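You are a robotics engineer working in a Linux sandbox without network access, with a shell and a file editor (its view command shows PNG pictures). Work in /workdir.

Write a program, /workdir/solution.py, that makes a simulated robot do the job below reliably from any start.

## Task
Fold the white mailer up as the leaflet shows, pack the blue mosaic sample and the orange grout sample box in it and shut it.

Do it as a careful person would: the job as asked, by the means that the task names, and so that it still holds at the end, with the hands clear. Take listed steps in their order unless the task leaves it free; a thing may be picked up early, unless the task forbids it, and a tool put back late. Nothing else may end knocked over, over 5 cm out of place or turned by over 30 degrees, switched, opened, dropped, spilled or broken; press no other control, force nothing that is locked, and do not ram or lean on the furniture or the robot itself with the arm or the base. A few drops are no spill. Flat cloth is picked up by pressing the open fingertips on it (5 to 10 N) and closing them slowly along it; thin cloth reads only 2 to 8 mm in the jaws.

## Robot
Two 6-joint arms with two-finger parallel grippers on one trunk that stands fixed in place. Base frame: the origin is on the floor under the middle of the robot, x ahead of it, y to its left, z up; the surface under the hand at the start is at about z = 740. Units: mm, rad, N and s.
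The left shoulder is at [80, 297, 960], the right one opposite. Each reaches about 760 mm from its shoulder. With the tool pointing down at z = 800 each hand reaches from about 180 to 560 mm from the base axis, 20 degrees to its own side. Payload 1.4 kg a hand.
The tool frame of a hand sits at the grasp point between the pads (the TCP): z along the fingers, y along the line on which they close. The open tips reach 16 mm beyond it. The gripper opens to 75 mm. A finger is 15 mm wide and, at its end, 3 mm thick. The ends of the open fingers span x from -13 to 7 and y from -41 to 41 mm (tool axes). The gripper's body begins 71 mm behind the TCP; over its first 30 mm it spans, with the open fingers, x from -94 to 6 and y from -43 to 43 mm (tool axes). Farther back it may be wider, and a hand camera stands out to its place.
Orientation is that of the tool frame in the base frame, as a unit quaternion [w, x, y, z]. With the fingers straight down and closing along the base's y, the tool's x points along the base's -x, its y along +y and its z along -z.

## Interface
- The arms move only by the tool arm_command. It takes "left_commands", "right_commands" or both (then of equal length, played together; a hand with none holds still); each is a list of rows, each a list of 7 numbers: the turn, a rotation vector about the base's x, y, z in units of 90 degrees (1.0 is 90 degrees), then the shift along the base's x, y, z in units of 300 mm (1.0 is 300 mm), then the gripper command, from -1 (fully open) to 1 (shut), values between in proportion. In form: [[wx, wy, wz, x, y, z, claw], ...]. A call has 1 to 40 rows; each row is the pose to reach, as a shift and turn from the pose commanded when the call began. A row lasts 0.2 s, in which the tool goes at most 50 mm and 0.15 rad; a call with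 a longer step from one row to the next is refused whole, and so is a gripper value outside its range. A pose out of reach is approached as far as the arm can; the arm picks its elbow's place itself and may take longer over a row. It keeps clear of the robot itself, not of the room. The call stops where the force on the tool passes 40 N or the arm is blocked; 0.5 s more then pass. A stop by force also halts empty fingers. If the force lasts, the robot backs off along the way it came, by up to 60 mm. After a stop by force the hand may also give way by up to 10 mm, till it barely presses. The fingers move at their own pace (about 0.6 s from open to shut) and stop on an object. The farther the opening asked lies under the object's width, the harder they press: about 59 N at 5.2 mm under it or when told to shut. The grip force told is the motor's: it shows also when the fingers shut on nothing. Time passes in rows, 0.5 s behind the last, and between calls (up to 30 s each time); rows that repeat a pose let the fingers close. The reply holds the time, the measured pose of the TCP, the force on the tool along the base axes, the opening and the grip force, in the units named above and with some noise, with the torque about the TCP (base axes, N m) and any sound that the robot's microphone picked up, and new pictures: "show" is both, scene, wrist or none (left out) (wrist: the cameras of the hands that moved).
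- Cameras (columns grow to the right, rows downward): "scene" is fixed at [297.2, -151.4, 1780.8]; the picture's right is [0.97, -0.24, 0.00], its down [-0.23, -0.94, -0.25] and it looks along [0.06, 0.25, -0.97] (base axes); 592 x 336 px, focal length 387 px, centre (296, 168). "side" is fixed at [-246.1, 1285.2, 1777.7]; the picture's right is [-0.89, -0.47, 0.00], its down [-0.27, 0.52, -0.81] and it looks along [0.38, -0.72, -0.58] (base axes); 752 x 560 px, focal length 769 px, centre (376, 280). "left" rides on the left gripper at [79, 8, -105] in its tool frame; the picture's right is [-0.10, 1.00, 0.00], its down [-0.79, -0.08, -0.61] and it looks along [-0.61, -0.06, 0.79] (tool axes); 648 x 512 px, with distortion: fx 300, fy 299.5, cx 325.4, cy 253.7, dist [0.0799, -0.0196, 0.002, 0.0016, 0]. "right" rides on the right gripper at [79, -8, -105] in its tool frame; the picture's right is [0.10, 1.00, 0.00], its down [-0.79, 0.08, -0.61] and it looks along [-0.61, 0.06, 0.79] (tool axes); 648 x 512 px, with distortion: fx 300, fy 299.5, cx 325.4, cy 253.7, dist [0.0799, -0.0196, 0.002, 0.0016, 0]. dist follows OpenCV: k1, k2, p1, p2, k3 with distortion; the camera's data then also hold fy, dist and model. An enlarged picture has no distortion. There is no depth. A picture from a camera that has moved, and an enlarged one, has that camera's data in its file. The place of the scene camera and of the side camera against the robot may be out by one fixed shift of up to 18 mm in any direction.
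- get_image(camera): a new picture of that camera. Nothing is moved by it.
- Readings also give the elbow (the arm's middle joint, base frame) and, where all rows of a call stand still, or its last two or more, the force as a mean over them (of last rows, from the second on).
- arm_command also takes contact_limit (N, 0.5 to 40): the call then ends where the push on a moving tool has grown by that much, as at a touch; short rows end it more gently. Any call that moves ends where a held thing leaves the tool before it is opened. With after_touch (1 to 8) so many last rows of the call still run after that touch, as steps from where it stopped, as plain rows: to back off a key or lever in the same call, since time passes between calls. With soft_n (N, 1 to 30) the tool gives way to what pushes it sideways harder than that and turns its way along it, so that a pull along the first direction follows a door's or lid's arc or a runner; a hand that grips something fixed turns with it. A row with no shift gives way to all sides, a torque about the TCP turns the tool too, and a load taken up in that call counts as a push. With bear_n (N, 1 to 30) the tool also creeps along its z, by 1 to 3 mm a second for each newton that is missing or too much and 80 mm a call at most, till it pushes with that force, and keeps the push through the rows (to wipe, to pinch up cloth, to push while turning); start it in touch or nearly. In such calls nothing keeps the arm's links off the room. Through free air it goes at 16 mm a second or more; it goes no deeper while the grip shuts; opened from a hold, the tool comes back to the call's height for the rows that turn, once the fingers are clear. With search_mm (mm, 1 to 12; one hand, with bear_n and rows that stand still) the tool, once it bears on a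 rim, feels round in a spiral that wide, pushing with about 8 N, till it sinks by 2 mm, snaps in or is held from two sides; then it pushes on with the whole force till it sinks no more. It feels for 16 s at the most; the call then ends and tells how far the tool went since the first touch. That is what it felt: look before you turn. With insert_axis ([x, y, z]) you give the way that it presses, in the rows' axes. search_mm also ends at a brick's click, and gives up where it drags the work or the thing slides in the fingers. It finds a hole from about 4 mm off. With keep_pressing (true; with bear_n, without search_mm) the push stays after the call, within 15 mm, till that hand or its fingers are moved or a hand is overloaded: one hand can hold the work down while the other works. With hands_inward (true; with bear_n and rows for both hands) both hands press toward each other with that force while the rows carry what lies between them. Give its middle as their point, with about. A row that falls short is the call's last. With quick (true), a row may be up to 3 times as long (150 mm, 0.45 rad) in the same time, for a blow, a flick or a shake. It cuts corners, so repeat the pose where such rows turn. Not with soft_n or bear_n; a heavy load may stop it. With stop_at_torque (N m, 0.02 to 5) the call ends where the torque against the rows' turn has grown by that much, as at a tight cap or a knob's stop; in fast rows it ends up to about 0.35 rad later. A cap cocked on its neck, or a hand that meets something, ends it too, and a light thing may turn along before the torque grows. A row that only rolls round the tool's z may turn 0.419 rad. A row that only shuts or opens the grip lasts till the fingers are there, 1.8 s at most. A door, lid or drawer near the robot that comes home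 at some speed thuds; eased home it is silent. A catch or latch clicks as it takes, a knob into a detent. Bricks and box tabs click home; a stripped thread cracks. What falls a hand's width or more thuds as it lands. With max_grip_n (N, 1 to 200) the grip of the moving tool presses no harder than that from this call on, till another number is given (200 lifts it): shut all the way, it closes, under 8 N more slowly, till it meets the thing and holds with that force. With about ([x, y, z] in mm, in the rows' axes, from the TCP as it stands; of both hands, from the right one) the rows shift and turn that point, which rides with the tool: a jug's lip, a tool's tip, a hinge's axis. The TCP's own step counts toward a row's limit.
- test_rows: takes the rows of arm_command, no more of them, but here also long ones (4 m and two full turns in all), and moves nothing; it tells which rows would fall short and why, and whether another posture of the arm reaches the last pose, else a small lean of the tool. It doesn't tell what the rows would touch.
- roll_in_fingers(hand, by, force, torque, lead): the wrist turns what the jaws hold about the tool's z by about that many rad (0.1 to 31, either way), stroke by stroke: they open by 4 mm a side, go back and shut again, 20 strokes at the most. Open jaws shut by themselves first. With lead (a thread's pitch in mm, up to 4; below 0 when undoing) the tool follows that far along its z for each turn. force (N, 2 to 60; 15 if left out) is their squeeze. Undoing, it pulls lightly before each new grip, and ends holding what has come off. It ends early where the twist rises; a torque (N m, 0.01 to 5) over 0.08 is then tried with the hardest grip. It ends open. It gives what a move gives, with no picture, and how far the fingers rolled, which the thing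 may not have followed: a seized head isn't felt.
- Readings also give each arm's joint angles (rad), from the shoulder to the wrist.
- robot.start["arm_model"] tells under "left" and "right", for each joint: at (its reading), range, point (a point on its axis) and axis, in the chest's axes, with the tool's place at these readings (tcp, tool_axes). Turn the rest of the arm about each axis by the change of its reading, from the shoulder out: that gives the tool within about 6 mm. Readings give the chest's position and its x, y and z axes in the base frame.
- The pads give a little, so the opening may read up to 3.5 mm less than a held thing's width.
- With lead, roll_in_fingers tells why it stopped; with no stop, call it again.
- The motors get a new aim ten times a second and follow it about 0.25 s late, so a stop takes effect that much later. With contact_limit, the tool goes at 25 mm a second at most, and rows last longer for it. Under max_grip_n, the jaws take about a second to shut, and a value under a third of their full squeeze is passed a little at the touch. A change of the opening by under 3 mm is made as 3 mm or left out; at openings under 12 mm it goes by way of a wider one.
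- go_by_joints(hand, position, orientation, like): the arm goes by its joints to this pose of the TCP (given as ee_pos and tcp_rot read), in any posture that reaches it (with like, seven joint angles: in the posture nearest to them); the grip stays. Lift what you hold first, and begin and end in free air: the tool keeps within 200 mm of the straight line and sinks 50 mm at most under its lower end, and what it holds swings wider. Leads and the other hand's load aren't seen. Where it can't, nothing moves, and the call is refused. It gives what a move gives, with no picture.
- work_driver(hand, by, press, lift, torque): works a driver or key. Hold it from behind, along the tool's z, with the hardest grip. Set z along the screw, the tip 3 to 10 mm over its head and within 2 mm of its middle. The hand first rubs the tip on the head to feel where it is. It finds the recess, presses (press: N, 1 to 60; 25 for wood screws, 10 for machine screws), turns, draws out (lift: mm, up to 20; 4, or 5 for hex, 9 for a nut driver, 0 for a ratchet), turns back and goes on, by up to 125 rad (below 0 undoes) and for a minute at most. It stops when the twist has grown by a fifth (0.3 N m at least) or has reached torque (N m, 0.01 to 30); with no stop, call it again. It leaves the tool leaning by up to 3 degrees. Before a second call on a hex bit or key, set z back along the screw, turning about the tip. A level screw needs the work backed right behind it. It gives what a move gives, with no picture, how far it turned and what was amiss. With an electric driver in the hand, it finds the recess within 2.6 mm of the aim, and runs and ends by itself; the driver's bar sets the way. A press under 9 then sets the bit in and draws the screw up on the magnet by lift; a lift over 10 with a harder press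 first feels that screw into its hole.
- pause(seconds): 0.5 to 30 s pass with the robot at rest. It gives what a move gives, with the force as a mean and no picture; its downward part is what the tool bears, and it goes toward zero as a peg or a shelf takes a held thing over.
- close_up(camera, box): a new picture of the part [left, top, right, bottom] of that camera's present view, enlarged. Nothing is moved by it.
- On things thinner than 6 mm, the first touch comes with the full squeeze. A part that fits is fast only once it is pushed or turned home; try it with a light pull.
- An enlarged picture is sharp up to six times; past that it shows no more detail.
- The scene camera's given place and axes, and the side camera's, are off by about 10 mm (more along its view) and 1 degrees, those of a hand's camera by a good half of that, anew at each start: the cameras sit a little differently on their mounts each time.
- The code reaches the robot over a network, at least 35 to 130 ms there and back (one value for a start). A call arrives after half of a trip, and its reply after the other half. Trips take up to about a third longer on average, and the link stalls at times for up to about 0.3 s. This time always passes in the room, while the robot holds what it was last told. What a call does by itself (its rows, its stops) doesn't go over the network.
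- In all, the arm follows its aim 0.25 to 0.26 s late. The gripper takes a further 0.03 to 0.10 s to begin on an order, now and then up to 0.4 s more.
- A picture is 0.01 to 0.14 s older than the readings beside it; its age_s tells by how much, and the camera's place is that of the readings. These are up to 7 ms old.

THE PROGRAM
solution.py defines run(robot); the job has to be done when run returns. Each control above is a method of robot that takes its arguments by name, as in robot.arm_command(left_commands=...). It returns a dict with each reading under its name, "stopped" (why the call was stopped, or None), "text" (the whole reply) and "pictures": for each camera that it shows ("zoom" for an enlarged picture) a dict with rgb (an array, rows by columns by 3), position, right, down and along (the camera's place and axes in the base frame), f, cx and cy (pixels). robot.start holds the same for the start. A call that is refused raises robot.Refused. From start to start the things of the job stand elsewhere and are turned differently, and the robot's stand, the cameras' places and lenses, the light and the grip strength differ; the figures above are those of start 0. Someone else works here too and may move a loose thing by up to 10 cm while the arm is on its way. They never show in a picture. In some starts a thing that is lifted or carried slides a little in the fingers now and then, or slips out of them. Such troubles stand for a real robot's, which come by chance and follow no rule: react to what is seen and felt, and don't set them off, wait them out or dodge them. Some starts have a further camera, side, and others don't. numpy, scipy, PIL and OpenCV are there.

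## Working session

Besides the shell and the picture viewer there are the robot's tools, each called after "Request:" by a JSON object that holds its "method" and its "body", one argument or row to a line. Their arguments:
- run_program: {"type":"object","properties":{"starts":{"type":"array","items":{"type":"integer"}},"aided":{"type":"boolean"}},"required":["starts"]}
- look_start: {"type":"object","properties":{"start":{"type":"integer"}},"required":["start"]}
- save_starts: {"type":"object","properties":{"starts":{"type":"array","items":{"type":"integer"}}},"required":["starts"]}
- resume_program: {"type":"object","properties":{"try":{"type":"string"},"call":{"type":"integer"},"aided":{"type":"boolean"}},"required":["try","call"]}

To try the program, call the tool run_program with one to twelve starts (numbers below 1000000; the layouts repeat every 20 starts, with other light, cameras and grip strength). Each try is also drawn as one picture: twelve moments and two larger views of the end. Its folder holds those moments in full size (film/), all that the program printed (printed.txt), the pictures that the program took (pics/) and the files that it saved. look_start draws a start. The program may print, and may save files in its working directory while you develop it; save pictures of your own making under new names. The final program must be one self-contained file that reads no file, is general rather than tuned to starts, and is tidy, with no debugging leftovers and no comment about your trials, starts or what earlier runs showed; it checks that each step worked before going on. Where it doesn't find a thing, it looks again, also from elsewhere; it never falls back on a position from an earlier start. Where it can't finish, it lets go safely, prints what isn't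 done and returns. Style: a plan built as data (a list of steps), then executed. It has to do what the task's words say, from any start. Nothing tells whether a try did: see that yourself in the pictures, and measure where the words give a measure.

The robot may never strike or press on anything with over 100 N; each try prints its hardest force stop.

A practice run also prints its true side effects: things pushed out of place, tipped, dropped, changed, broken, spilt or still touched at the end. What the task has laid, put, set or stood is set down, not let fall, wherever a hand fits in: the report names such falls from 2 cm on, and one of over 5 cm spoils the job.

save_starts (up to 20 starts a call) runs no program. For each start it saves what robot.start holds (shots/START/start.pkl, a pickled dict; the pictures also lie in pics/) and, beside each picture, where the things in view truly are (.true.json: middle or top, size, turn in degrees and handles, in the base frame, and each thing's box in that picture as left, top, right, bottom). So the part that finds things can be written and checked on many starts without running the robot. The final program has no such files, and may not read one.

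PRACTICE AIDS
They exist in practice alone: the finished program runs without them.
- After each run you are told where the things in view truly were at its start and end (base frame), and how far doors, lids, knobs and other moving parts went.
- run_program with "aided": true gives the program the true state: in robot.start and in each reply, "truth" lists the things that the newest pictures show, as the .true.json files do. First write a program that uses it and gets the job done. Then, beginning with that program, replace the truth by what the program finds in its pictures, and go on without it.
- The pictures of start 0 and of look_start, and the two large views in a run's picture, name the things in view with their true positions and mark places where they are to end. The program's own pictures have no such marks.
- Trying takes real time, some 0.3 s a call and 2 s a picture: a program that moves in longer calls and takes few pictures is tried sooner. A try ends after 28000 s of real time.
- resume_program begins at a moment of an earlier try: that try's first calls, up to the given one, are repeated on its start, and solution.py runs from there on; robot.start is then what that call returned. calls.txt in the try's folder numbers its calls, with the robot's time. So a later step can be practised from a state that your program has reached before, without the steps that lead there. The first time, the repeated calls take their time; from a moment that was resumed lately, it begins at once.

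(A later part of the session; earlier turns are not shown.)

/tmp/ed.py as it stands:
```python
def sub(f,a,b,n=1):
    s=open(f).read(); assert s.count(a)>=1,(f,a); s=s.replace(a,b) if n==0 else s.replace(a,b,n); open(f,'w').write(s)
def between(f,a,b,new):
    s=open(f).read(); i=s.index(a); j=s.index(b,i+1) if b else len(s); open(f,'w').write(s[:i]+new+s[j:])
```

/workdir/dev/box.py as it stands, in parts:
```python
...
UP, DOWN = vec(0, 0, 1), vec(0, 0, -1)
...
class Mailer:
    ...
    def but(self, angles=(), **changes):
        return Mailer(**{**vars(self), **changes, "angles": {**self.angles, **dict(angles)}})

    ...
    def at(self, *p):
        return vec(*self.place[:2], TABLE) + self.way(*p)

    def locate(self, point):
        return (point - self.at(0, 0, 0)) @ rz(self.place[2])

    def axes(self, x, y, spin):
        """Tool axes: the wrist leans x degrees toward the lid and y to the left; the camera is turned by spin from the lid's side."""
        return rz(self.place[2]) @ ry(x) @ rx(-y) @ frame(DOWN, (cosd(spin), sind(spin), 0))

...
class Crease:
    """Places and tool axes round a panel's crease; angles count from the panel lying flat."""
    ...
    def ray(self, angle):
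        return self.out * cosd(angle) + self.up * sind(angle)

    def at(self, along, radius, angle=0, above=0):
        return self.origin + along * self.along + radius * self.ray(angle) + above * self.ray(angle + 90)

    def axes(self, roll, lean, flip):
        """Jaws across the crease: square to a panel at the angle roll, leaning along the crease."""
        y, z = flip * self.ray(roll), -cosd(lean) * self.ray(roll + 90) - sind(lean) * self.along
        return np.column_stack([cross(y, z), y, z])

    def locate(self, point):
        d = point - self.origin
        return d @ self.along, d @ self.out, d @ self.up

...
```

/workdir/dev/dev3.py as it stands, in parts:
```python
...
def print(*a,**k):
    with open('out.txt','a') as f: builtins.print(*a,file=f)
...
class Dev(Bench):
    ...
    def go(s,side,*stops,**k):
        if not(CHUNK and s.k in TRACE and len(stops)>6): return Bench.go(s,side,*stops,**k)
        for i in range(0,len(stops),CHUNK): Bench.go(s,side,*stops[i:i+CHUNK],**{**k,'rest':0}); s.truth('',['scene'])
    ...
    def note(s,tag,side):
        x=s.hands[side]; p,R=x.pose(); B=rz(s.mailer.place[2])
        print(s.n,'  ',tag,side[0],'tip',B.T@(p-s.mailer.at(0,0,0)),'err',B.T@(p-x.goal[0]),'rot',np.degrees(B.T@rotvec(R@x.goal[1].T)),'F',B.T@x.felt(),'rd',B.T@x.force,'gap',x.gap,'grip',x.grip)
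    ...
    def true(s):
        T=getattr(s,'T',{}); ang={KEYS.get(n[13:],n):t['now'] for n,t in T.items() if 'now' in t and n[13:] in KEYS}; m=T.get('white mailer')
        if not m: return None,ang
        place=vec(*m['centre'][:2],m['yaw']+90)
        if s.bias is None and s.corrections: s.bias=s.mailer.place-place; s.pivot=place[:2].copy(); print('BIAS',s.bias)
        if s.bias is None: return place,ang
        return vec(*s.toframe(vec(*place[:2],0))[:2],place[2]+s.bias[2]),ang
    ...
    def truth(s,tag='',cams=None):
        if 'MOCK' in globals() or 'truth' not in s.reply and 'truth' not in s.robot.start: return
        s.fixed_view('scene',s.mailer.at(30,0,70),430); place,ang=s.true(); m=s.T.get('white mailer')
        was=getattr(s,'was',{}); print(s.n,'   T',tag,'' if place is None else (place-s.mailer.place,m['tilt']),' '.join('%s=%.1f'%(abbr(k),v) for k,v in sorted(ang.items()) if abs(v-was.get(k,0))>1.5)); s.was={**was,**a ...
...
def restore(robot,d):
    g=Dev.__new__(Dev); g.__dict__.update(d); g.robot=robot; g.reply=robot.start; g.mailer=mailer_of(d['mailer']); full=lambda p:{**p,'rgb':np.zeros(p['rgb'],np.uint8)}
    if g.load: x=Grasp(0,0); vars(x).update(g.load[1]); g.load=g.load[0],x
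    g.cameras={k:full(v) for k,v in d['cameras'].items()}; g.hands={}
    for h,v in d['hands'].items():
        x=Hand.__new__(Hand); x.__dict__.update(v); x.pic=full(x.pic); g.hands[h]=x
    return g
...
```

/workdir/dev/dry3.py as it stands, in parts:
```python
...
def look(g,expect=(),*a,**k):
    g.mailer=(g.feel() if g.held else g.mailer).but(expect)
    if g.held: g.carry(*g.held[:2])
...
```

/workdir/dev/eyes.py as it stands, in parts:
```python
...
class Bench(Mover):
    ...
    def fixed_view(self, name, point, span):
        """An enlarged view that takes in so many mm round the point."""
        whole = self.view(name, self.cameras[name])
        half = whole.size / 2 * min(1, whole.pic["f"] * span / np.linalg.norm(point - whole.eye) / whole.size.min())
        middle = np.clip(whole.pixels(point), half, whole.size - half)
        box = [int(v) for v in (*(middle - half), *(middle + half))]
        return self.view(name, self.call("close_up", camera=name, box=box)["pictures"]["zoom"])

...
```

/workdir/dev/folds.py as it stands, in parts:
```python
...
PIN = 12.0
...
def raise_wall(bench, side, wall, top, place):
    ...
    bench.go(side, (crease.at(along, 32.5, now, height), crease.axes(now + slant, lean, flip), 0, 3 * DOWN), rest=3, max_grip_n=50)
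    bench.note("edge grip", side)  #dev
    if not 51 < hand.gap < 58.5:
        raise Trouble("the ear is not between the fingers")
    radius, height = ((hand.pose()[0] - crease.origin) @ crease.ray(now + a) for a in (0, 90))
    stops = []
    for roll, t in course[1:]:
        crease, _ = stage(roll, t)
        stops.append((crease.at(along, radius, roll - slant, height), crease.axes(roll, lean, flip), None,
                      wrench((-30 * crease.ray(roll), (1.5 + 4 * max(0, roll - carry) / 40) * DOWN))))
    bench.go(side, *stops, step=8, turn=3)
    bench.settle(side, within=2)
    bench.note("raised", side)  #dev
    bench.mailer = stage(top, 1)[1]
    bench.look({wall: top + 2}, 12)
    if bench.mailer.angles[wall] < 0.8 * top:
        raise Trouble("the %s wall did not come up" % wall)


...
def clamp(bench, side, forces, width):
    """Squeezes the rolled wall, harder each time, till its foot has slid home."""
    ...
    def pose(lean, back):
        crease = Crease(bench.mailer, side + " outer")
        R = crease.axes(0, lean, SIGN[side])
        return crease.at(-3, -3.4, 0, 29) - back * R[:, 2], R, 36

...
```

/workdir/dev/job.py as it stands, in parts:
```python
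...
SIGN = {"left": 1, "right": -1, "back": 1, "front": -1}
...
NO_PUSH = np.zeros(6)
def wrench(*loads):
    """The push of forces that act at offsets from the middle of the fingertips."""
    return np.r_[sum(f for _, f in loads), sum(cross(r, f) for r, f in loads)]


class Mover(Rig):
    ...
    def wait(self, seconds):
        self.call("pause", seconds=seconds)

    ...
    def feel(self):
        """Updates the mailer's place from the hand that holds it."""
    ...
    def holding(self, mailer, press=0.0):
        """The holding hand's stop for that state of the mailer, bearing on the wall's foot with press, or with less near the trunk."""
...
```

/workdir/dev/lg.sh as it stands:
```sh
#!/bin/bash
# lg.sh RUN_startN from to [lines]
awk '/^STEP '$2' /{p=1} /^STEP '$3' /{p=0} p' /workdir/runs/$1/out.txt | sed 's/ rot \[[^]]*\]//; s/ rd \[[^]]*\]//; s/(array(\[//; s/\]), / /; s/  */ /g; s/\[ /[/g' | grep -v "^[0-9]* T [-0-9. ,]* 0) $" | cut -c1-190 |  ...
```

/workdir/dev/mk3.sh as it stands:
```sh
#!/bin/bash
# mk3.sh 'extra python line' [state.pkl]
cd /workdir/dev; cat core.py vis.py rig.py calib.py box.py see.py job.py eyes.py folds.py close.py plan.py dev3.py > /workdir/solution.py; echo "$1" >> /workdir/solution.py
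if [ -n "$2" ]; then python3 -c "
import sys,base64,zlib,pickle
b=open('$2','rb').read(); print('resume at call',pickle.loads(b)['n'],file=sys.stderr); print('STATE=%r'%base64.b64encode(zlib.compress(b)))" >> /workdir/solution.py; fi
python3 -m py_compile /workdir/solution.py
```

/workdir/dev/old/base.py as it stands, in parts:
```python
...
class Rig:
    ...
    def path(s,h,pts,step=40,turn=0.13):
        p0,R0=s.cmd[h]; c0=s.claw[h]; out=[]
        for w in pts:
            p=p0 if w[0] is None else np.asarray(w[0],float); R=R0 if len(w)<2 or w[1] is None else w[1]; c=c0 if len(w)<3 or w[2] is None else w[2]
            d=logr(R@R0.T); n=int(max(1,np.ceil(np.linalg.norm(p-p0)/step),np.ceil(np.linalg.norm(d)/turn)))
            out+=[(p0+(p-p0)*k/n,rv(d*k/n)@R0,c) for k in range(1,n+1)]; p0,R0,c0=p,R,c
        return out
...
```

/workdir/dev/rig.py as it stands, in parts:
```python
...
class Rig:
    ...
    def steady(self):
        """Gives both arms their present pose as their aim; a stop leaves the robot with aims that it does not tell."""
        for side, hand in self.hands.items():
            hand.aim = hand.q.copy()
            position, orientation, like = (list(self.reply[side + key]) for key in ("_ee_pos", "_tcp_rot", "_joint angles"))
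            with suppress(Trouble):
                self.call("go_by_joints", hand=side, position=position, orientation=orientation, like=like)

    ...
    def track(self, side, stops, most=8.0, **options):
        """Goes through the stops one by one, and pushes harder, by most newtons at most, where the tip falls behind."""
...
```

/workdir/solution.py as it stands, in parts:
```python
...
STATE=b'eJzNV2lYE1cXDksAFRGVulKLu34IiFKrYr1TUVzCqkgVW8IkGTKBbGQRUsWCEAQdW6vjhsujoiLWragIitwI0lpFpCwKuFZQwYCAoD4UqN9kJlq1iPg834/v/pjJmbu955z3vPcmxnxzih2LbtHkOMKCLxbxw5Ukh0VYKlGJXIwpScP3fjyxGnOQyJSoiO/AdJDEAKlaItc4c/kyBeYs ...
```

```bash
cd /workdir/dev
python3 - <<'E'
import sys; sys.path.insert(0,'/tmp')
from ed import *
sub('folds.py','''        stops.append((crease.at(along, radius, roll - slant, height), crease.axes(roll, lean, flip), None,
                      wrench((-30 * crease.ray(roll), (1.5 + 4 * max(0, roll - carry) / 40) * DOWN))))
''','''        lift = np.interp(roll - slant, (now, now + 10, top - 8, top), (0, 8, 8, 0)) * (now < top - 18)
        stops.append((crease.at(along, radius, roll - slant, height) + lift * UP, crease.axes(roll, lean, flip), None,
                      wrench((-30 * crease.ray(roll), (1 + 4 * max(0, roll - carry) / 40) * DOWN))))
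''')
E
cat > x4.py <<'E'
def seat_side(bench, side):
    hand = bench.hands[side]
    crease = Crease(bench.mailer, side + " outer")
    def T():
        bench.fixed_view('scene',bench.mailer.at(30,0,70),300); place,ang=bench.true()
        print('       T',place-bench.mailer.place,*['%s %.1f'%(k,ang.get(side+' '+k,-1)) for k in('outer','top','inner','front ear','back ear')],'F %.1f B %.1f'%(ang.get('front',-1),ang.get('back',-1)))
    def stop(along, height, lean=-47, force=0, jaws=None, out=0):
        push = wrench((48 * UP - 62 * crease.along, force * (DOWN + 0.25 * crease.along)), (0 * UP, out * crease.out))
        return crease.at(along, crease.locate(hand.pose()[0])[1] + out, 0, height), crease.axes(0, lean, SIGN[side]), jaws, push
    def press(force, jaws=None, out=0, **o):
        along, _, height = crease.locate(hand.pose()[0])
        bench.go(side, stop(np.clip(along, 18, 26), np.clip(height, 16, 22) - 1, -47, force, jaws, out), step=10, turn=4, rest=2, **o)
        bench.note("press %d %s" % (force,jaws), side); T()
    bench.go(side, (None, None, 15, NO_PUSH), max_grip_n=200)
    bench.track(side, [stop(8, 28, -37), stop(17, 30, -44), stop(22, 28)], 4, step=10, turn=4)
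    bench.note("over", side); T()
    bench.go(side, stop(22, 19, -47, 5), step=3, rest=2)
    bench.note("palm", side); T()
    for f,g in((10,8),(12,14),(16,20),(16,200)):
        with suppress(Halt):
            press(f); bench.go(side,(None,None,0),rest=6,max_grip_n=g); bench.note('clamp %d'%g,side); T()
        if bench.clicks>=2: break
    for f,j,o in((18,None,3),(18,16,4),(23,16,0),(28,16,0)):
        with suppress(Halt): press(f,j,o)
    print('CLICKS',bench.clicks)
E
./mk3.sh "UNTIL=12; ATTEMPTS=1
$(cat x4.py)" ../runs/083_start58/state_10.pkl
```

```text
resume at call 230
```

Request:
{"method": "resume_program", "body": {
  "try": "083_start58",
  "call": 230,
  "aided": true
}}

```text
start 58: the program ran to its end; ended at 415 s after 66 calls; force stops 0; side effects: sample mailer front is still touched; sample mailer left roll is still touched; picture: runs/086_start58/film.png
truly, at the start (base frame, mm): white mailer middle [309.0, 86.0, 741.0], turned -120.0 degrees; blue mosaic sample middle [268.0, -221.0, 760.0], turned -90.0 degrees; white mailer inside top [313.0, 84.0, 743.0], turned -120.0 degrees; orange grout sample box middle [358.0, -224.0, 761.0], turned -95.0 degrees; sample board middle [313.0, -222.0, 746.0], turned -92.0 degrees; white mailer front wall middle [227.0, 134.0, 741.0], turned to 0.0 degrees (shut 90.0, open 0.0); white mailer back wall middle [392.0, 38.0, 741.0], turned to -0.0 degrees (shut 90.0, open 0.0); white mailer right lid wing middle [416.0, -110.0, 741.0], turned to 0.0 degrees (shut 90.0, open 0.0); white mailer right back ear middle [326.0, -72.0, 741.0], turned to 0.0 degrees (shut 90.0, open 0.0); white mailer left outer wall middle [378.0, 203.0, 741.0], turned to 0.0 degrees (shut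 90.0, open 0.0); white mailer right outer wall middle [241.0, -30.0, 741.0], turned to 0.0 degrees (shut 90.0, open 0.0); white mailer left front ear middle [293.0, 245.0, 741.0], turned to -0.0 degrees (shut 90.0, open 0.0); white mailer left back ear middle [456.0, 150.0, 741.0], turned to 0.0 degrees (shut 90.0, open 0.0); white mailer left wall top middle [395.0, 233.0, 741.0], turned to 0.0 degrees (shut 90.0, open 0.0); white mailer right front ear middle [163.0, 23.0, 741.0], turned to -0.0 degrees (shut 90.0, open 0.0); white mailer right inner wall middle [206.0, -90.0, 741.0], turned to 0.0 degrees (shut 90.0, open 0.0)
truly, at the end (base frame, mm): white mailer middle [399.0, 234.0, 741.0], turned -91.0 degrees; blue mosaic sample middle [268.0, -221.0, 760.0], turned -90.0 degrees; white mailer inside top [403.0, 234.0, 743.0], turned -91.0 degrees; orange grout sample box middle [358.0, -224.0, 761.0], turned -95.0 degrees; white mailer left inner wall middle [400.0, 330.0, 773.0], turned to 90.2 degrees (shut 90.0, open 0.0); white mailer left outer wall middle [400.0, 337.0, 773.0], turned to 90.4 degrees (shut 90.0, open 0.0); white mailer left back ear middle [437.0, 334.0, 773.0], turned to 90.0 degrees (shut 90.0, open 0.0); white mailer left wall top middle [400.0, 333.0, 805.0], turned to 89.5 degrees (shut 90.0, open 0.0); white mailer left front ear middle [364.0, 334.0, 773.0], turned to 90.0 degrees (shut 90.0, open 0.0); white mailer right front ear middle [333.0, 106.0, 772.0], turned to 1.4 degrees (shut 90.0, open 0.0); white mailer front wall middle [334.0, 235.0, 773.0], turned to 87.2 degrees (shut 90.0, open 0.0); white mailer right outer wall middle [398.0, 99.0, 742.0], turned to 0.4 degrees (shut 90.0, open 0.0); white mailer back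 wall middle [465.0, 233.0, 773.0], turned to 87.9 degrees (shut 90.0, open 0.0); white mailer right wall top middle [398.0, 64.0, 742.0], turned to 1.2 degrees (shut 90.0, open 0.0); white mailer left lid wing middle [469.0, 349.0, 868.0], turned to 0.1 degrees (shut 90.0, open 0.0); white mailer right back ear middle [469.0, 105.0, 772.0], turned to -11.2 degrees (shut 90.0, open 0.0)
truly, parts that move: white mailer front wall turns from 90 (shut) to 0 (open) degrees: 0 at the start, 0 to 88.6 on the way, 87.2 at the end; white mailer back wall turns from 90 (shut) to 0 (open) degrees: -0 at the start, -0.1 to 147 on the way, 87.9 at the end; white mailer right lid wing turns from 90 (shut) to 0 (open) degrees: 0 at the start, -1.1 to 1.7 on the way, 0.7 at the end; white mailer right back ear turns from 90 (shut) to 0 (open) degrees: 0 at the start, -27.4 to 0 on the way, -11.2 at the end; white mailer left outer wall turns from 90 (shut) to 0 (open) degrees: 0 at the start, -2.1 to 90.5 on the way, 90.4 at the end; white mailer right outer wall turns from 90 (shut) to 0 (open) degrees: 0 at the start, 0 to 2.3 on the way, 0.4 at the end; white mailer left front ear turns from 90 (shut) to 0 (open) degrees: -0 at the start, -0 to 156.8 on the way, 90 at the end; white mailer left back ear turns from 90 (shut) to 0 (open) degrees: 0 at the start, -27.6 to 159.5 on the way, 90 at the end
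```

```bash
cd /workdir/dev; sed -n '/STEP 11/,$p' ../runs/086_start58/out.txt | cut -c1-200
```

```text
STEP 11 fold and lock the left side call 239
   choose left 17 ('reach', (-8, -29, 1))
246    T under (array([ 0.4, -4.9, -1.5]), 9) LO=2.4 RO=2.3 RT=6.2
264    clamp 200 l tip [ -4.6 100.3  23. ] err [ 3.4 -1.2  2.1] rot [-1.7 -0.8  0.6] F [-1.1  1.   1.7] rd [-0.9  4.   4. ] gap 9.0 grip 55.1
265    T  (array([ 1. , -2.3, -1.7]), 0) LBE=90.0 LFE=90.0 LI=110.6 LO=90.4 LT=69.4 RO=0.4 RT=1.2
269    over l tip [21.5 98.6 27.4] err [-0.5 -0.7 -2.1] rot [-0.1  0.1 -0.2] F [ 1.6 -0.7 -1.8] rd [-0.1  0.7  1.8] gap 15.0 grip 0.1
       T [ 1.  -2.3 -1.7] outer 89.7 top 69.6 inner 107.0 front ear 89.6 back ear 89.6 F 87.2 B 85.0
271    palm l tip [18.3 98.3 19.9] err [-3.7 -0.3 -0.6] rot [0.2 0.1 0.2] F [ 4.5  0.2 -8. ] rd [-3.7  0.7 10.5] gap 15.1 grip 0.3
       T [ 1.  -2.3 -1.7] outer 89.7 top 70.0 inner 106.5 front ear 89.6 back ear 89.6 F 87.2 B 85.0
273    press 10 None l tip [19.7 97.2 21.2] err [ 1.4 -1.1  2.3] rot [ 0.1 -0.9  0.1] F [ 3.5 -0.1 -8.9] rd [-2.   0.5 10.8] gap 15.1 grip 0.4
       T [ 1.  -2.3 -1.7] outer 89.7 top 70.1 inner 106.4 front ear 89.6 back ear 89.5 F 87.2 B 85.0
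275    clamp 8 l tip [20.4 97.1 20.7] err [ 2.2 -1.2  1.8] rot [-0.  -0.8 -0.6] F [  4.9   0.2 -11.4] rd [-5.4  0.   8.5] gap 9.4 grip 6.8
       T [ 1.  -2.3 -1.7] outer 89.8 top 76.3 inner 103.9 front ear 89.6 back ear 89.6 F 87.2 B 84.9
277    press 12 None l tip [20.1 98.7 19.8] err [-0.3  1.5  0.1] rot [0.4 0.  0.2] F [ 1.8 -0.4 -6.9] rd [-4.3  2.7  6.6] gap 9.4 grip 8.0
       T [ 1.  -2.3 -1.7] outer 89.9 top 78.8 inner 101.5 front ear 89.6 back ear 89.6 F 87.2 B 84.9
279    clamp 14 l tip [20.3 97.9 19.9] err [-0.1  0.7  0.2] rot [0.4 0.  0. ] F [ 2.  -0.9 -6. ] rd [-3.6  0.8  6.6] gap 9.1 grip 14.7
       T [ 1.  -2.3 -1.7] outer 90.0 top 78.9 inner 101.4 front ear 89.6 back ear 89.6 F 87.2 B 84.9
281    press 16 None l tip [20.3 98.5 19.8] err [-0.1  0.7  0.9] rot [-0.1 -0.3 -0.1] F [  7.4  -0.2 -15.5] rd [-9.6  0.  16. ] gap 9.1 grip 15.7
       T [ 1.  -2.3 -1.7] outer 89.7 top 79.5 inner 100.8 front ear 89.6 back ear 89.6 F 87.1 B 84.9
283    clamp 20 l tip [20.8 98.9 20.1] err [0.5 1.  1.2] rot [ 0.2 -0.4 -0. ] F [  6.8  -0.1 -14.6] rd [-6.8  1.5 14.8] gap 9.0 grip 20.9
       T [ 1.  -2.3 -1.7] outer 89.8 top 79.7 inner 100.6 front ear 89.6 back ear 89.6 F 87.1 B 84.9
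285    press 16 None l tip [ 20.5 100.   19.9] err [-0.3  1.1  0.8] rot [-0.2 -0.4 -0. ] F [  4.7  -0.2 -12.9] rd [-7.3 -0.2 11.8] gap 9.0 grip 21.4
       T [ 1.  -2.3 -1.7] outer 89.7 top 79.8 inner 100.6 front ear 89.6 back ear 89.5 F 87.1 B 84.9
287    clamp 200 l tip [20.3 98.8 19.6] err [-0.5 -0.1  0.5] rot [-0.2 -0.3 -0.2] F [  4.2  -0.1 -12.2] rd [-6.7  0.7 10.4] gap 8.5 grip 54.6
       T [ 1.  -2.3 -1.7] outer 89.7 top 79.8 inner 100.6 front ear 89.6 back ear 89.5 F 87.1 B 84.9
289    press 18 None l tip [20.4 99.9 20. ] err [ 0.1 -1.8  1.4] rot [-0.1 -0.4 -0.1] F [  6.    3.6 -15.2] rd [-4.9 -5.2 14.1] gap 8.5 grip 54.9
       T [ 1.  -2.3 -1.7] outer 89.7 top 79.8 inner 100.6 front ear 89.6 back ear 89.5 F 87.1 B 84.9
TEXT 291 ['heard: click, click']
291    press 18 16 l tip [20.  99.4 18.7] err [-0.4 -4.5 -0.3] rot [-0.8  0.  -0.1] F [  4.3   4.2 -12.8] rd [-4.7 -6.6 15.8] gap 15.0 grip 0.1
       T [ 1.  -2.3 -1.7] outer 89.5 top 84.3 inner 95.0 front ear 89.5 back ear 89.5 F 87.2 B 85.1
293    press 23 16 l tip [21.7 97.6 19.7] err [ 1.7 -1.8  2.1] rot [-0.7 -0.6 -0.1] F [  7.6   0.2 -18.5] rd [-4.6  0.9 21.8] gap 15.5 grip 0.6
       T [ 1.  -2.3 -1.7] outer 90.0 top 89.4 inner 90.2 front ear 89.6 back ear 89.6 F 87.2 B 87.9
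295    press 28 16 l tip [20.1 97.8 18. ] err [-1.6  0.2 -0.8] rot [-0.2  0.4 -0.1] F [  5.6  -0.4 -17.7] rd [-4.5  0.7 20.6] gap 15.6 grip 0.3
       T [ 1.  -2.3 -1.7] outer 90.4 top 89.5 inner 90.2 front ear 90.0 back ear 90.0 F 87.2 B 87.9
CLICKS 2
```

```bash
cd /workdir/dev; cat > x4.py <<'E'
def run(robot):
    g=bench=restore(robot,pickle.loads(zlib.decompress(base64.b64decode(STATE)))); g.k=11; side='left'
    g.wait(0.5); g.steady(); hand=g.hands[side]
    for h in g.hands.values(): h.goal=h.pose(); h.push=np.zeros(6)
    hand.jaws=15
    g.mailer=g.mailer.but({'back':88,'left outer':90,'left top':69,'left inner':111})
    g.go('right',g.holding(g.feel(),PIN))
    g.look(visits=(0,0))
    crease = Crease(bench.mailer, side + " outer")
    def T():
        bench.fixed_view('scene',bench.mailer.at(30,0,70),300); place,ang=bench.true()
        print('       T',place-bench.mailer.place,*['%s %.1f'%(k,ang.get(side+' '+k,-1)) for k in('outer','top','inner','front ear','back ear')],'F %.1f B %.1f'%(ang.get('front',-1),ang.get('back',-1)))
    def stop(along, height, lean=-47, force=0, jaws=None, out=0):
        push = wrench((48 * UP - 62 * crease.along, force * (DOWN + 0.25 * crease.along)), (0 * UP, out * crease.out))
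        return crease.at(along, crease.locate(hand.pose()[0])[1] + out, 0, height), crease.axes(0, lean, SIGN[side]), jaws, push
    def press(force, jaws=None, out=0, **o):
        along, _, height = crease.locate(hand.pose()[0])
        bench.go(side, stop(np.clip(along, 18, 26), np.clip(height, 16, 22) - 1, -47, force, jaws, out), step=10, turn=4, rest=2, **o)
        bench.note("press %d %s" % (force,jaws), side); T()
    bench.note("now", side); T()
    bench.track(side, [stop(22, 28)]*2, 4, step=10, turn=4)
    bench.note("over", side); T()
    bench.go(side, stop(22, 19, -47, 5), step=3, rest=2)
    bench.note("palm", side); T()
    press(10)
    for f in(8,14,20,200):
        bench.go(side,(None,None,0),rest=6,max_grip_n=f); bench.note('clamp %d'%f,side); T()
        if hand.gap<10: break
    for f,j,o in((16,None,2),(18,16,4),(23,16,0),(28,16,0)):
        with suppress(Halt): press(f,j,o)
    print('CLICKS',bench.clicks)
E
./mk3.sh "$(cat x4.py)" ../runs/083_start58/state_10.pkl
```

```text
resume at call 230
```

Request:
{"method": "resume_program", "body": {
  "try": "083_start58",
  "call": 275,
  "aided": true
}}

```text
start 58: the program ran to its end; ended at 421 s after 26 calls; force stops 0; side effects: sample mailer front is still touched; sample mailer left roll is still touched; picture: runs/087_start58/film.png
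truly, at the start (base frame, mm): white mailer middle [309.0, 86.0, 741.0], turned -120.0 degrees; blue mosaic sample middle [268.0, -221.0, 760.0], turned -90.0 degrees; white mailer inside top [313.0, 84.0, 743.0], turned -120.0 degrees; orange grout sample box middle [358.0, -224.0, 761.0], turned -95.0 degrees; sample board middle [313.0, -222.0, 746.0], turned -92.0 degrees; white mailer front wall middle [227.0, 134.0, 741.0], turned to 0.0 degrees (shut 90.0, open 0.0); white mailer back wall middle [392.0, 38.0, 741.0], turned to -0.0 degrees (shut 90.0, open 0.0); white mailer right lid wing middle [416.0, -110.0, 741.0], turned to 0.0 degrees (shut 90.0, open 0.0); white mailer right back ear middle [326.0, -72.0, 741.0], turned to 0.0 degrees (shut 90.0, open 0.0); white mailer left outer wall middle [378.0, 203.0, 741.0], turned to 0.0 degrees (shut 90.0, open 0.0); white mailer right outer wall middle [241.0, -30.0, 741.0], turned to 0.0 degrees (shut 90.0, open 0.0); white mailer left front ear middle [293.0, 245.0, 741.0], turned to -0.0 degrees (shut 90.0, open 0.0); white mailer left back ear middle [456.0, 150.0, 741.0], turned to 0.0 degrees (shut 90.0, open 0.0); white mailer left wall top middle [395.0, 233.0, 741.0], turned to 0.0 degrees (shut 90.0, open 0.0); white mailer right front ear middle [163.0, 23.0, 741.0], turned to -0.0 degrees (shut 90.0, open 0.0); white mailer right inner wall middle [206.0, -90.0, 741.0], turned to 0.0 degrees (shut 90.0, open 0.0)
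truly, at the end (base frame, mm): white mailer middle [406.0, 226.0, 741.0], turned -93.0 degrees; blue mosaic sample middle [268.0, -221.0, 760.0], turned -90.0 degrees; white mailer inside top [410.0, 226.0, 743.0], turned -93.0 degrees; orange grout sample box middle [358.0, -224.0, 761.0], turned -95.0 degrees; white mailer left inner wall middle [411.0, 322.0, 773.0], turned to 90.8 degrees (shut 90.0, open 0.0); white mailer left outer wall middle [412.0, 329.0, 773.0], turned to 90.4 degrees (shut 90.0, open 0.0); white mailer left back ear middle [448.0, 324.0, 773.0], turned to 90.0 degrees (shut 90.0, open 0.0); white mailer left wall top middle [411.0, 325.0, 805.0], turned to 89.5 degrees (shut 90.0, open 0.0); white mailer right front ear middle [334.0, 101.0, 772.0], turned to 1.4 degrees (shut 90.0, open 0.0); white mailer left front ear middle [375.0, 328.0, 773.0], turned to 90.0 degrees (shut 90.0, open 0.0); white mailer front wall middle [340.0, 230.0, 773.0], turned to 87.2 degrees (shut 90.0, open 0.0); white mailer right outer wall middle [399.0, 91.0, 742.0], turned to 0.4 degrees (shut 90.0, open 0.0); white mailer back wall middle [471.0, 222.0, 773.0], turned to 87.9 degrees (shut 90.0, open 0.0); white mailer left lid wing middle [481.0, 338.0, 868.0], turned to 0.1 degrees (shut 90.0, open 0.0); white mailer right wall top middle [397.0, 56.0, 742.0], turned to 1.2 degrees (shut 90.0, open 0.0); white mailer right back ear middle [470.0, 94.0, 772.0], turned to -11.1 degrees (shut 90.0, open 0.0)
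truly, parts that move: white mailer front wall turns from 90 (shut) to 0 (open) degrees: 0 at the start, 0 to 88.2 on the way, 87.2 at the end; white mailer back wall turns from 90 (shut) to 0 (open) degrees: -0 at the start, -0 to 92.1 on the way, 87.9 at the end; white mailer right lid wing turns from 90 (shut) to 0 (open) degrees: 0 at the start, 0 to 0.7 on the way, 0.7 at the end; white mailer right back ear turns from 90 (shut) to 0 (open) degrees: 0 at the start, -11.2 to 0 on the way, -11.1 at the end; white mailer left outer wall turns from 90 (shut) to 0 (open) degrees: 0 at the start, 0 to 90.6 on the way, 90.4 at the end; white mailer right outer wall turns from 90 (shut) to 0 (open) degrees: 0 at the start, 0 to 2.3 on the way, 0.4 at the end; white mailer left front ear turns from 90 (shut) to 0 (open) degrees: -0 at the start, -0 to 95.9 on the way, 90 at the end; white mailer left back ear turns from 90 (shut) to 0 (open) degrees: 0 at the start, 0 to 98.5 on the way, 90 at the end
```

```bash
cd /workdir/dev; cut -c1-200 ../runs/087_start58/out.txt
```

```text
236 t=405 look 2 142/191 [413.6 223.9  -3. ] err [ 1.   0.2 -0.3] dbt 1.4 LBE=93(90) LT=69(73) LI=111(100)
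236    now l tip [ 9.5 99.5 29.6] err [0. 0. 0.] rot [0. 0. 0.] F [-0.   0.3 -1.1] rd [0.5 0.1 1.7] gap 15.1 grip 1.2
       T [-1.  -0.2  0.3] outer 89.3 top 73.0 inner 99.8 front ear 89.5 back ear 89.5 F 87.0 B 84.2
239    over l tip [17.5 97.4 26.2] err [-4.5 -2.1 -3.3] rot [-0.4  1.1 -0.2] F [ 5.9  1.2 -6. ] rd [-4.9  0.   3.2] gap 15.2 grip 1.8
       T [-0.  -1.2 -0.7] outer 89.3 top 72.9 inner 99.8 front ear 89.5 back ear 89.5 F 87.0 B 84.0
241    palm l tip [21.3 96.5 21.9] err [-0.7 -1.   1.4] rot [-0.4  0.   0.1] F [ 5.1  0.4 -8.1] rd [-2.1  0.7  7.5] gap 15.6 grip 3.4
       T [-0.  -2.2 -0.7] outer 89.4 top 72.9 inner 99.9 front ear 89.5 back ear 89.5 F 87.0 B 84.0
243    press 10 None l tip [21.7 95.9 20.8] err [ 0.4 -0.6 -0.1] rot [-0.2 -0.3  0.2] F [ 1.2  0.1 -5.3] rd [-0.2  1.4  7.3] gap 15.7 grip 4.2
       T [-0.  -2.2 -0.7] outer 89.4 top 72.9 inner 100.0 front ear 89.5 back ear 89.5 F 87.0 B 84.0
245    clamp 8 l tip [22.4 96.5 21.1] err [ 1.1 -0.   0.2] rot [-0.1 -0.1  0.3] F [-0.1 -0.  -3.7] rd [-2.5  1.2  3.5] gap 12.9 grip 5.8
       T [-0.  -2.2 -0.7] outer 90.3 top 69.1 inner 106.2 front ear 90.0 back ear 90.0 F 87.1 B 84.0
247    clamp 14 l tip [21.8 98.3 20.9] err [0.5 1.8 0. ] rot [ 0.1 -0.1  0.3] F [-1.1 -0.7 -1.3] rd [2.2 0.8 3.5] gap 9.0 grip 13.9
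       T [-0.  -2.2 -0.7] outer 90.0 top 69.7 inner 110.3 front ear 89.6 back ear 89.6 F 87.1 B 83.9
249    press 16 None l tip [21.6 99.2 20.4] err [-0.2 -1.   0.5] rot [-0.5 -0.2 -0.3] F [  7.4   2.2 -15.6] rd [-7.8 -2.6 16.6] gap 9.1 grip 14.3
       T [-0.  -2.2 -0.7] outer 89.8 top 74.2 inner 106.0 front ear 89.6 back ear 89.6 F 87.0 B 83.9
TEXT 251 ['heard: click, click']
251    press 18 16 l tip [21.5 97.6 18.9] err [-0.1 -5.6 -0.5] rot [-0.9 -0.1 -0.6] F [  6.5   5.1 -15.2] rd [-4.8 -7.5 16. ] gap 15.3 grip 0.1
       T [-0.  -2.2 -0.7] outer 89.5 top 82.6 inner 96.7 front ear 89.5 back ear 89.5 F 87.1 B 84.8
253    press 23 16 l tip [23.1 96.4 19.1] err [ 1.6 -1.2  1.1] rot [-0.6 -0.5 -0.2] F [  7.3   0.1 -18.2] rd [-7.1  1.2 25.2] gap 16.1 grip 0.1
       T [-0.  -2.2 -0.7] outer 90.4 top 89.1 inner 90.8 front ear 90.0 back ear 90.0 F 87.2 B 87.9
255    press 28 16 l tip [22.7 96.  18.3] err [-0.4 -0.3  0.2] rot [-0.2 -0.  -0.3] F [  7.6  -0.2 -20.6] rd [-9.3  0.6 28. ] gap 16.1 grip 0.5
       T [-0.  -2.2 -0.7] outer 90.4 top 89.5 inner 90.8 front ear 90.0 back ear 90.0 F 87.2 B 87.9
CLICKS 2
```

```bash
cd /workdir/dev; python3 - <<'E'
import sys; sys.path.insert(0,'/tmp')
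from ed import *
between('folds.py','def seat_side(','    for _ in range(4):\n        with suppress(Halt):','''def seat_side(bench, side):
    """Presses the rolled wall down with the palm, while the jaws keep its tabs over their slots, till both tabs have clicked."""
    hand = bench.hands[side]

    def stop(along, height, lean=-47, force=0, jaws=None, outward=0):
        crease = Crease(bench.mailer, side + " outer")
        push = wrench((48 * UP - 62 * crease.along, force * (DOWN + 0.25 * crease.along)), (0 * UP, outward * crease.out))
        return crease.at(along, crease.locate(hand.pose()[0])[1] + outward, 0, height), crease.axes(0, lean, SIGN[side]), jaws, push

    def press(*how):
        along, _, height = bench.mailer.locate(hand.pose()[0])
        bench.go(side, stop(np.clip(along, 18, 26), np.clip(height - 2.5, 15, 21), -47, *how), step=10, turn=4, rest=2)
        bench.note("press %d" % how[0], side); bench.truth("", ["scene"])  #dev

    def seat():
        bench.go(side, (None, None, 15, NO_PUSH), max_grip_n=200)
        bench.track(side, [stop(8, 28, -37), stop(17, 30, -44), stop(22, 28)], 4, step=10, turn=4)
        bench.look(visits=(0, 0))
        if bench.mailer.locate(hand.pose()[0])[0] < 17:
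            bench.track(side, [stop(22, 28)] * 2, 4, step=10, turn=4)
        bench.note("over", side)  #dev
        bench.go(side, stop(22, 19, -47, 5), step=3, rest=2)
        bench.note("palm", side); bench.truth("", ["scene"])  #dev
        if bench.clicks < 2:
            press(10)
            clamp(bench, side, (8, 14, 20, 200), 10.2)
            press(16, None, 2)
        press(18, 16, 4 * (bench.clicks < 2))
        for force in (23, 26, 29):
            if bench.clicks < 2 or force < 28:
                press(force, 16)
        press(1)
        return bench.clicks >= 2

''')
E
for r in 083_start45 083_start51; do ./lg.sh $r 14 16 60 | cut -c1-200; done; ./lg.sh 083_start52 5 6 60 | cut -c1-200; ./lg.sh 083_start77 17 18 60 | cut -c1-200 | sed -n 4,30p
```

```text
STEP 14 fold the right back ear in call 310
 choose right 18 ('right front ear', (0, 0, 0))
322 T ear -1.4, 0. , -0.4 0) RBE=157.9
329 t=453 look 3 348/485 [393.9 252.1 -1.5] err [1.5 -1.1 0.8] dbt 0.9 RBE=94(93)~1
STEP 15 fold the right front ear in call 329
 choose right 9 ('flap', (0, 7, 0))
341 T ear -0.5, 0.1, 0.2 0) RFE=155.7
348 t=478 look 3 296/393 [393.2 251.9 -1.4] err [0.7 -0.3 -0. ] dbt 1.0 RFE=6(91)~1
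fold the right front ear in: the right front ear does not stay in
352 t=486 look 2 374/445 [393.5 253.5 -1.6] err [1.1 1.3 -0.3] dbt 1.3 RFE=91(91)
 choose right 11 ('front', (0, 0, 0))
360 T ear -1.1, -1.3, 0.3 0) RFE=153.7
367 t=508 look 3 301/405 [392.7 253.8 -1.5] err [0.3 1.6 -0.1] dbt 1.0 RFE=91(91)~1
STEP 14 fold the right back ear in call 321
 choose right 15 ('right front ear', (0, 0, 0))
333 T ear -1.4, 1. , -0.3 0) RBE=158.1
340 t=486 look 3 267/389 [394.3 254. -1.6] err [0.6 -1.3 -0.1] dbt 0.9 RBE=94(93)~0
STEP 15 fold the right front ear in call 340
 choose right 9 ('front', (0, 0, 0))
352 T ear 0.4, 1.3, 0.1 0) RFE=151.9
359 t=514 look 3 251/319 [394.5 255. -1.6] err [0.7 -0.3 -0.1] dbt 1.0 RFE=4(89)~1
fold the right front ear in: the right front ear does not stay in
363 t=521 look 2 196/248 [395.7 254.3 -1.5] err [2. -1. 0.] dbt 1.6 RFE=4(89)
 choose right 11 ('right wing', (0, 0, 0))
375 T ear -2., 1., -0. 0) RFE=151.5
384 t=556 look 4 338/468 [395.6 255.5 -2. ] err [1.9 0.2 -0.5] dbt 0.8 RFE=90(91)~1
STEP 5 lift a front ear call 141
 choose left 27 ('lid', (0, 1))
146 t=211 look 3 376/432 [445.7 259.9 -14. ] err [0.7 1.2 -0.4] dbt 0.9 
160 squeeze l tip [-86.6 132.3 3.7] err [1.1 0.1 0.8] F [0.2 -2.9 -21.9] gap 60.8 grip 5.6
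161 rolled l tip [-88.1 125.3 22.1] err [-1.6 -1.8 0. ] F [0.5 -4.3 -18.2] gap 58.0 grip 0.0
167 t=239 look 3 413/469 [445.5 261.8 -14.3] err [-0.5 1.1 -0.7] dbt 0.9 LFE=1(0)~1
lift a front ear: the ear did not come up
170 t=242 look 2 478/520 [445.3 262.4 -14.2] err [-0.7 1.7 -0.7] dbt 1.4 
 choose left 30 ('table', (0, 1))
174 t=246 look 3 414/466 [445.9 261.5 -14.3] err [-0.2 0.8 -0.7] dbt 0.9 
187 squeeze l tip [-88.5 132.7 3.2] err [0.1 -0.2 -0.1] F [0.2 -3.3 -21.7] gap 61.1 grip 6.0
188 rolled l tip [-90.3 126.3 22.2] err [-1.3 -1.2 0.6] F [0.5 -4.5 -18. ] gap 58.0 grip 0.1
194 t=273 look 3 424/489 [444.8 263.1 -15. ] err [-0.2 1.3 -0.4] dbt 0.9 LFE=2(0)~1
lift a front ear: the ear did not come up
197 t=276 look 2 485/529 [444.5 263.5 -14.9] err [-0.5 1.8 -0.4] dbt 1.4 
 choose left 30 ('table', (0, 1))
201 t=280 look 3 416/475 [445.1 262.6 -15. ] err [0.1 0.8 -0.5] dbt 0.9 
214 squeeze l tip [-89.7 128.5 4. ] err [0.6 -0.2 0.4] F [0.1 -3.2 -21.7] gap 62.0 grip 11.8
215 rolled l tip [-91.9 121.9 22.1] err [-1.6 -1.3 -0.6] F [0.4 -4.7 -17.7] gap 60.5 grip 3.2
221 t=307 look 3 431/484 [444.5 263.7 -15.1] err [-0.5 1. -0.5] dbt 0.9 LFE=18(17)~1
381 clamp 200 r tip [-3.6 -96.9 25.9] err [4.4 4.6 4.9] F [-1.6 -1.3 2.6] gap 8.8 grip 60.1
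382 T 0.5, 3.4, -0.1 1) RBE=89.9 RI=108.3 RO=90.4 RT=71.8
386 over r tip [24.1 -97.1 33.5] err [2.1 0.8 4. ] F [1. -0. -0.7] gap 14.8 grip 0.0
TEXT 387 ['heard: click, click']
387 palm r tip [18.4 -98.6 17.5] err [-3.6 -1.5 -3. ] F [1.4 0.3 -3.4] gap 14.8 grip 0.2
388 T 0.5, 3.4, -0.1 0) RI=98.5 RT=80.8
389 press 19 r tip [18.8 -95.2 17.5] err [0.4 3.4 1. ] F [2.1 -1.8 -11.3] gap 14.6 grip 0.1
390 T 0.5, 3.4, -0.1 0) RI=88.8 RT=90.5
TEXT 391 ['stopped in row 4 (right hand): the arm was blocked; the commanded pose is now the measured one']
398 over r tip [23.4 -96.6 32.3] err [1.4 1.8 2.8] F [-1.1 -0.3 2.1] gap 14.8 grip 0.2
399 palm r tip [18.1 -100.7 16.2] err [-3.9 -4.1 -4.3] F [1.7 0.4 -3.1] gap 15.0 grip 0.8
TEXT 401 ['stopped in row 6 (right hand): the arm was blocked; the commanded pose is now the measured one']
408 over r tip [24.1 -97.3 33.9] err [2.1 1.4 4.4] F [-1.3 -0.6 2. ] gap 14.8 grip 0.0
409 palm r tip [18.4 -99. 16. ] err [-3.6 -1.7 -4.5] F [1.5 0.3 -3.2] gap 14.8 grip 0.5
411 press 19 r tip [19.7 -95.8 17.8] err [1.3 3.2 1.3] F [2.5 -1.5 -11.7] gap 14.6 grip 0.1
413 press 23 r tip [18.3 -96.3 15.1] err [-1.4 -0.5 -1.8] F [4.5 -1.2 -15.8] gap 14.8 grip 0.0
415 press 1 r tip [21. -100. 18.4] err [2.7 -3.8 1.9] F [-0.4 0.5 0.5] gap 15.0 grip 1.1
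```

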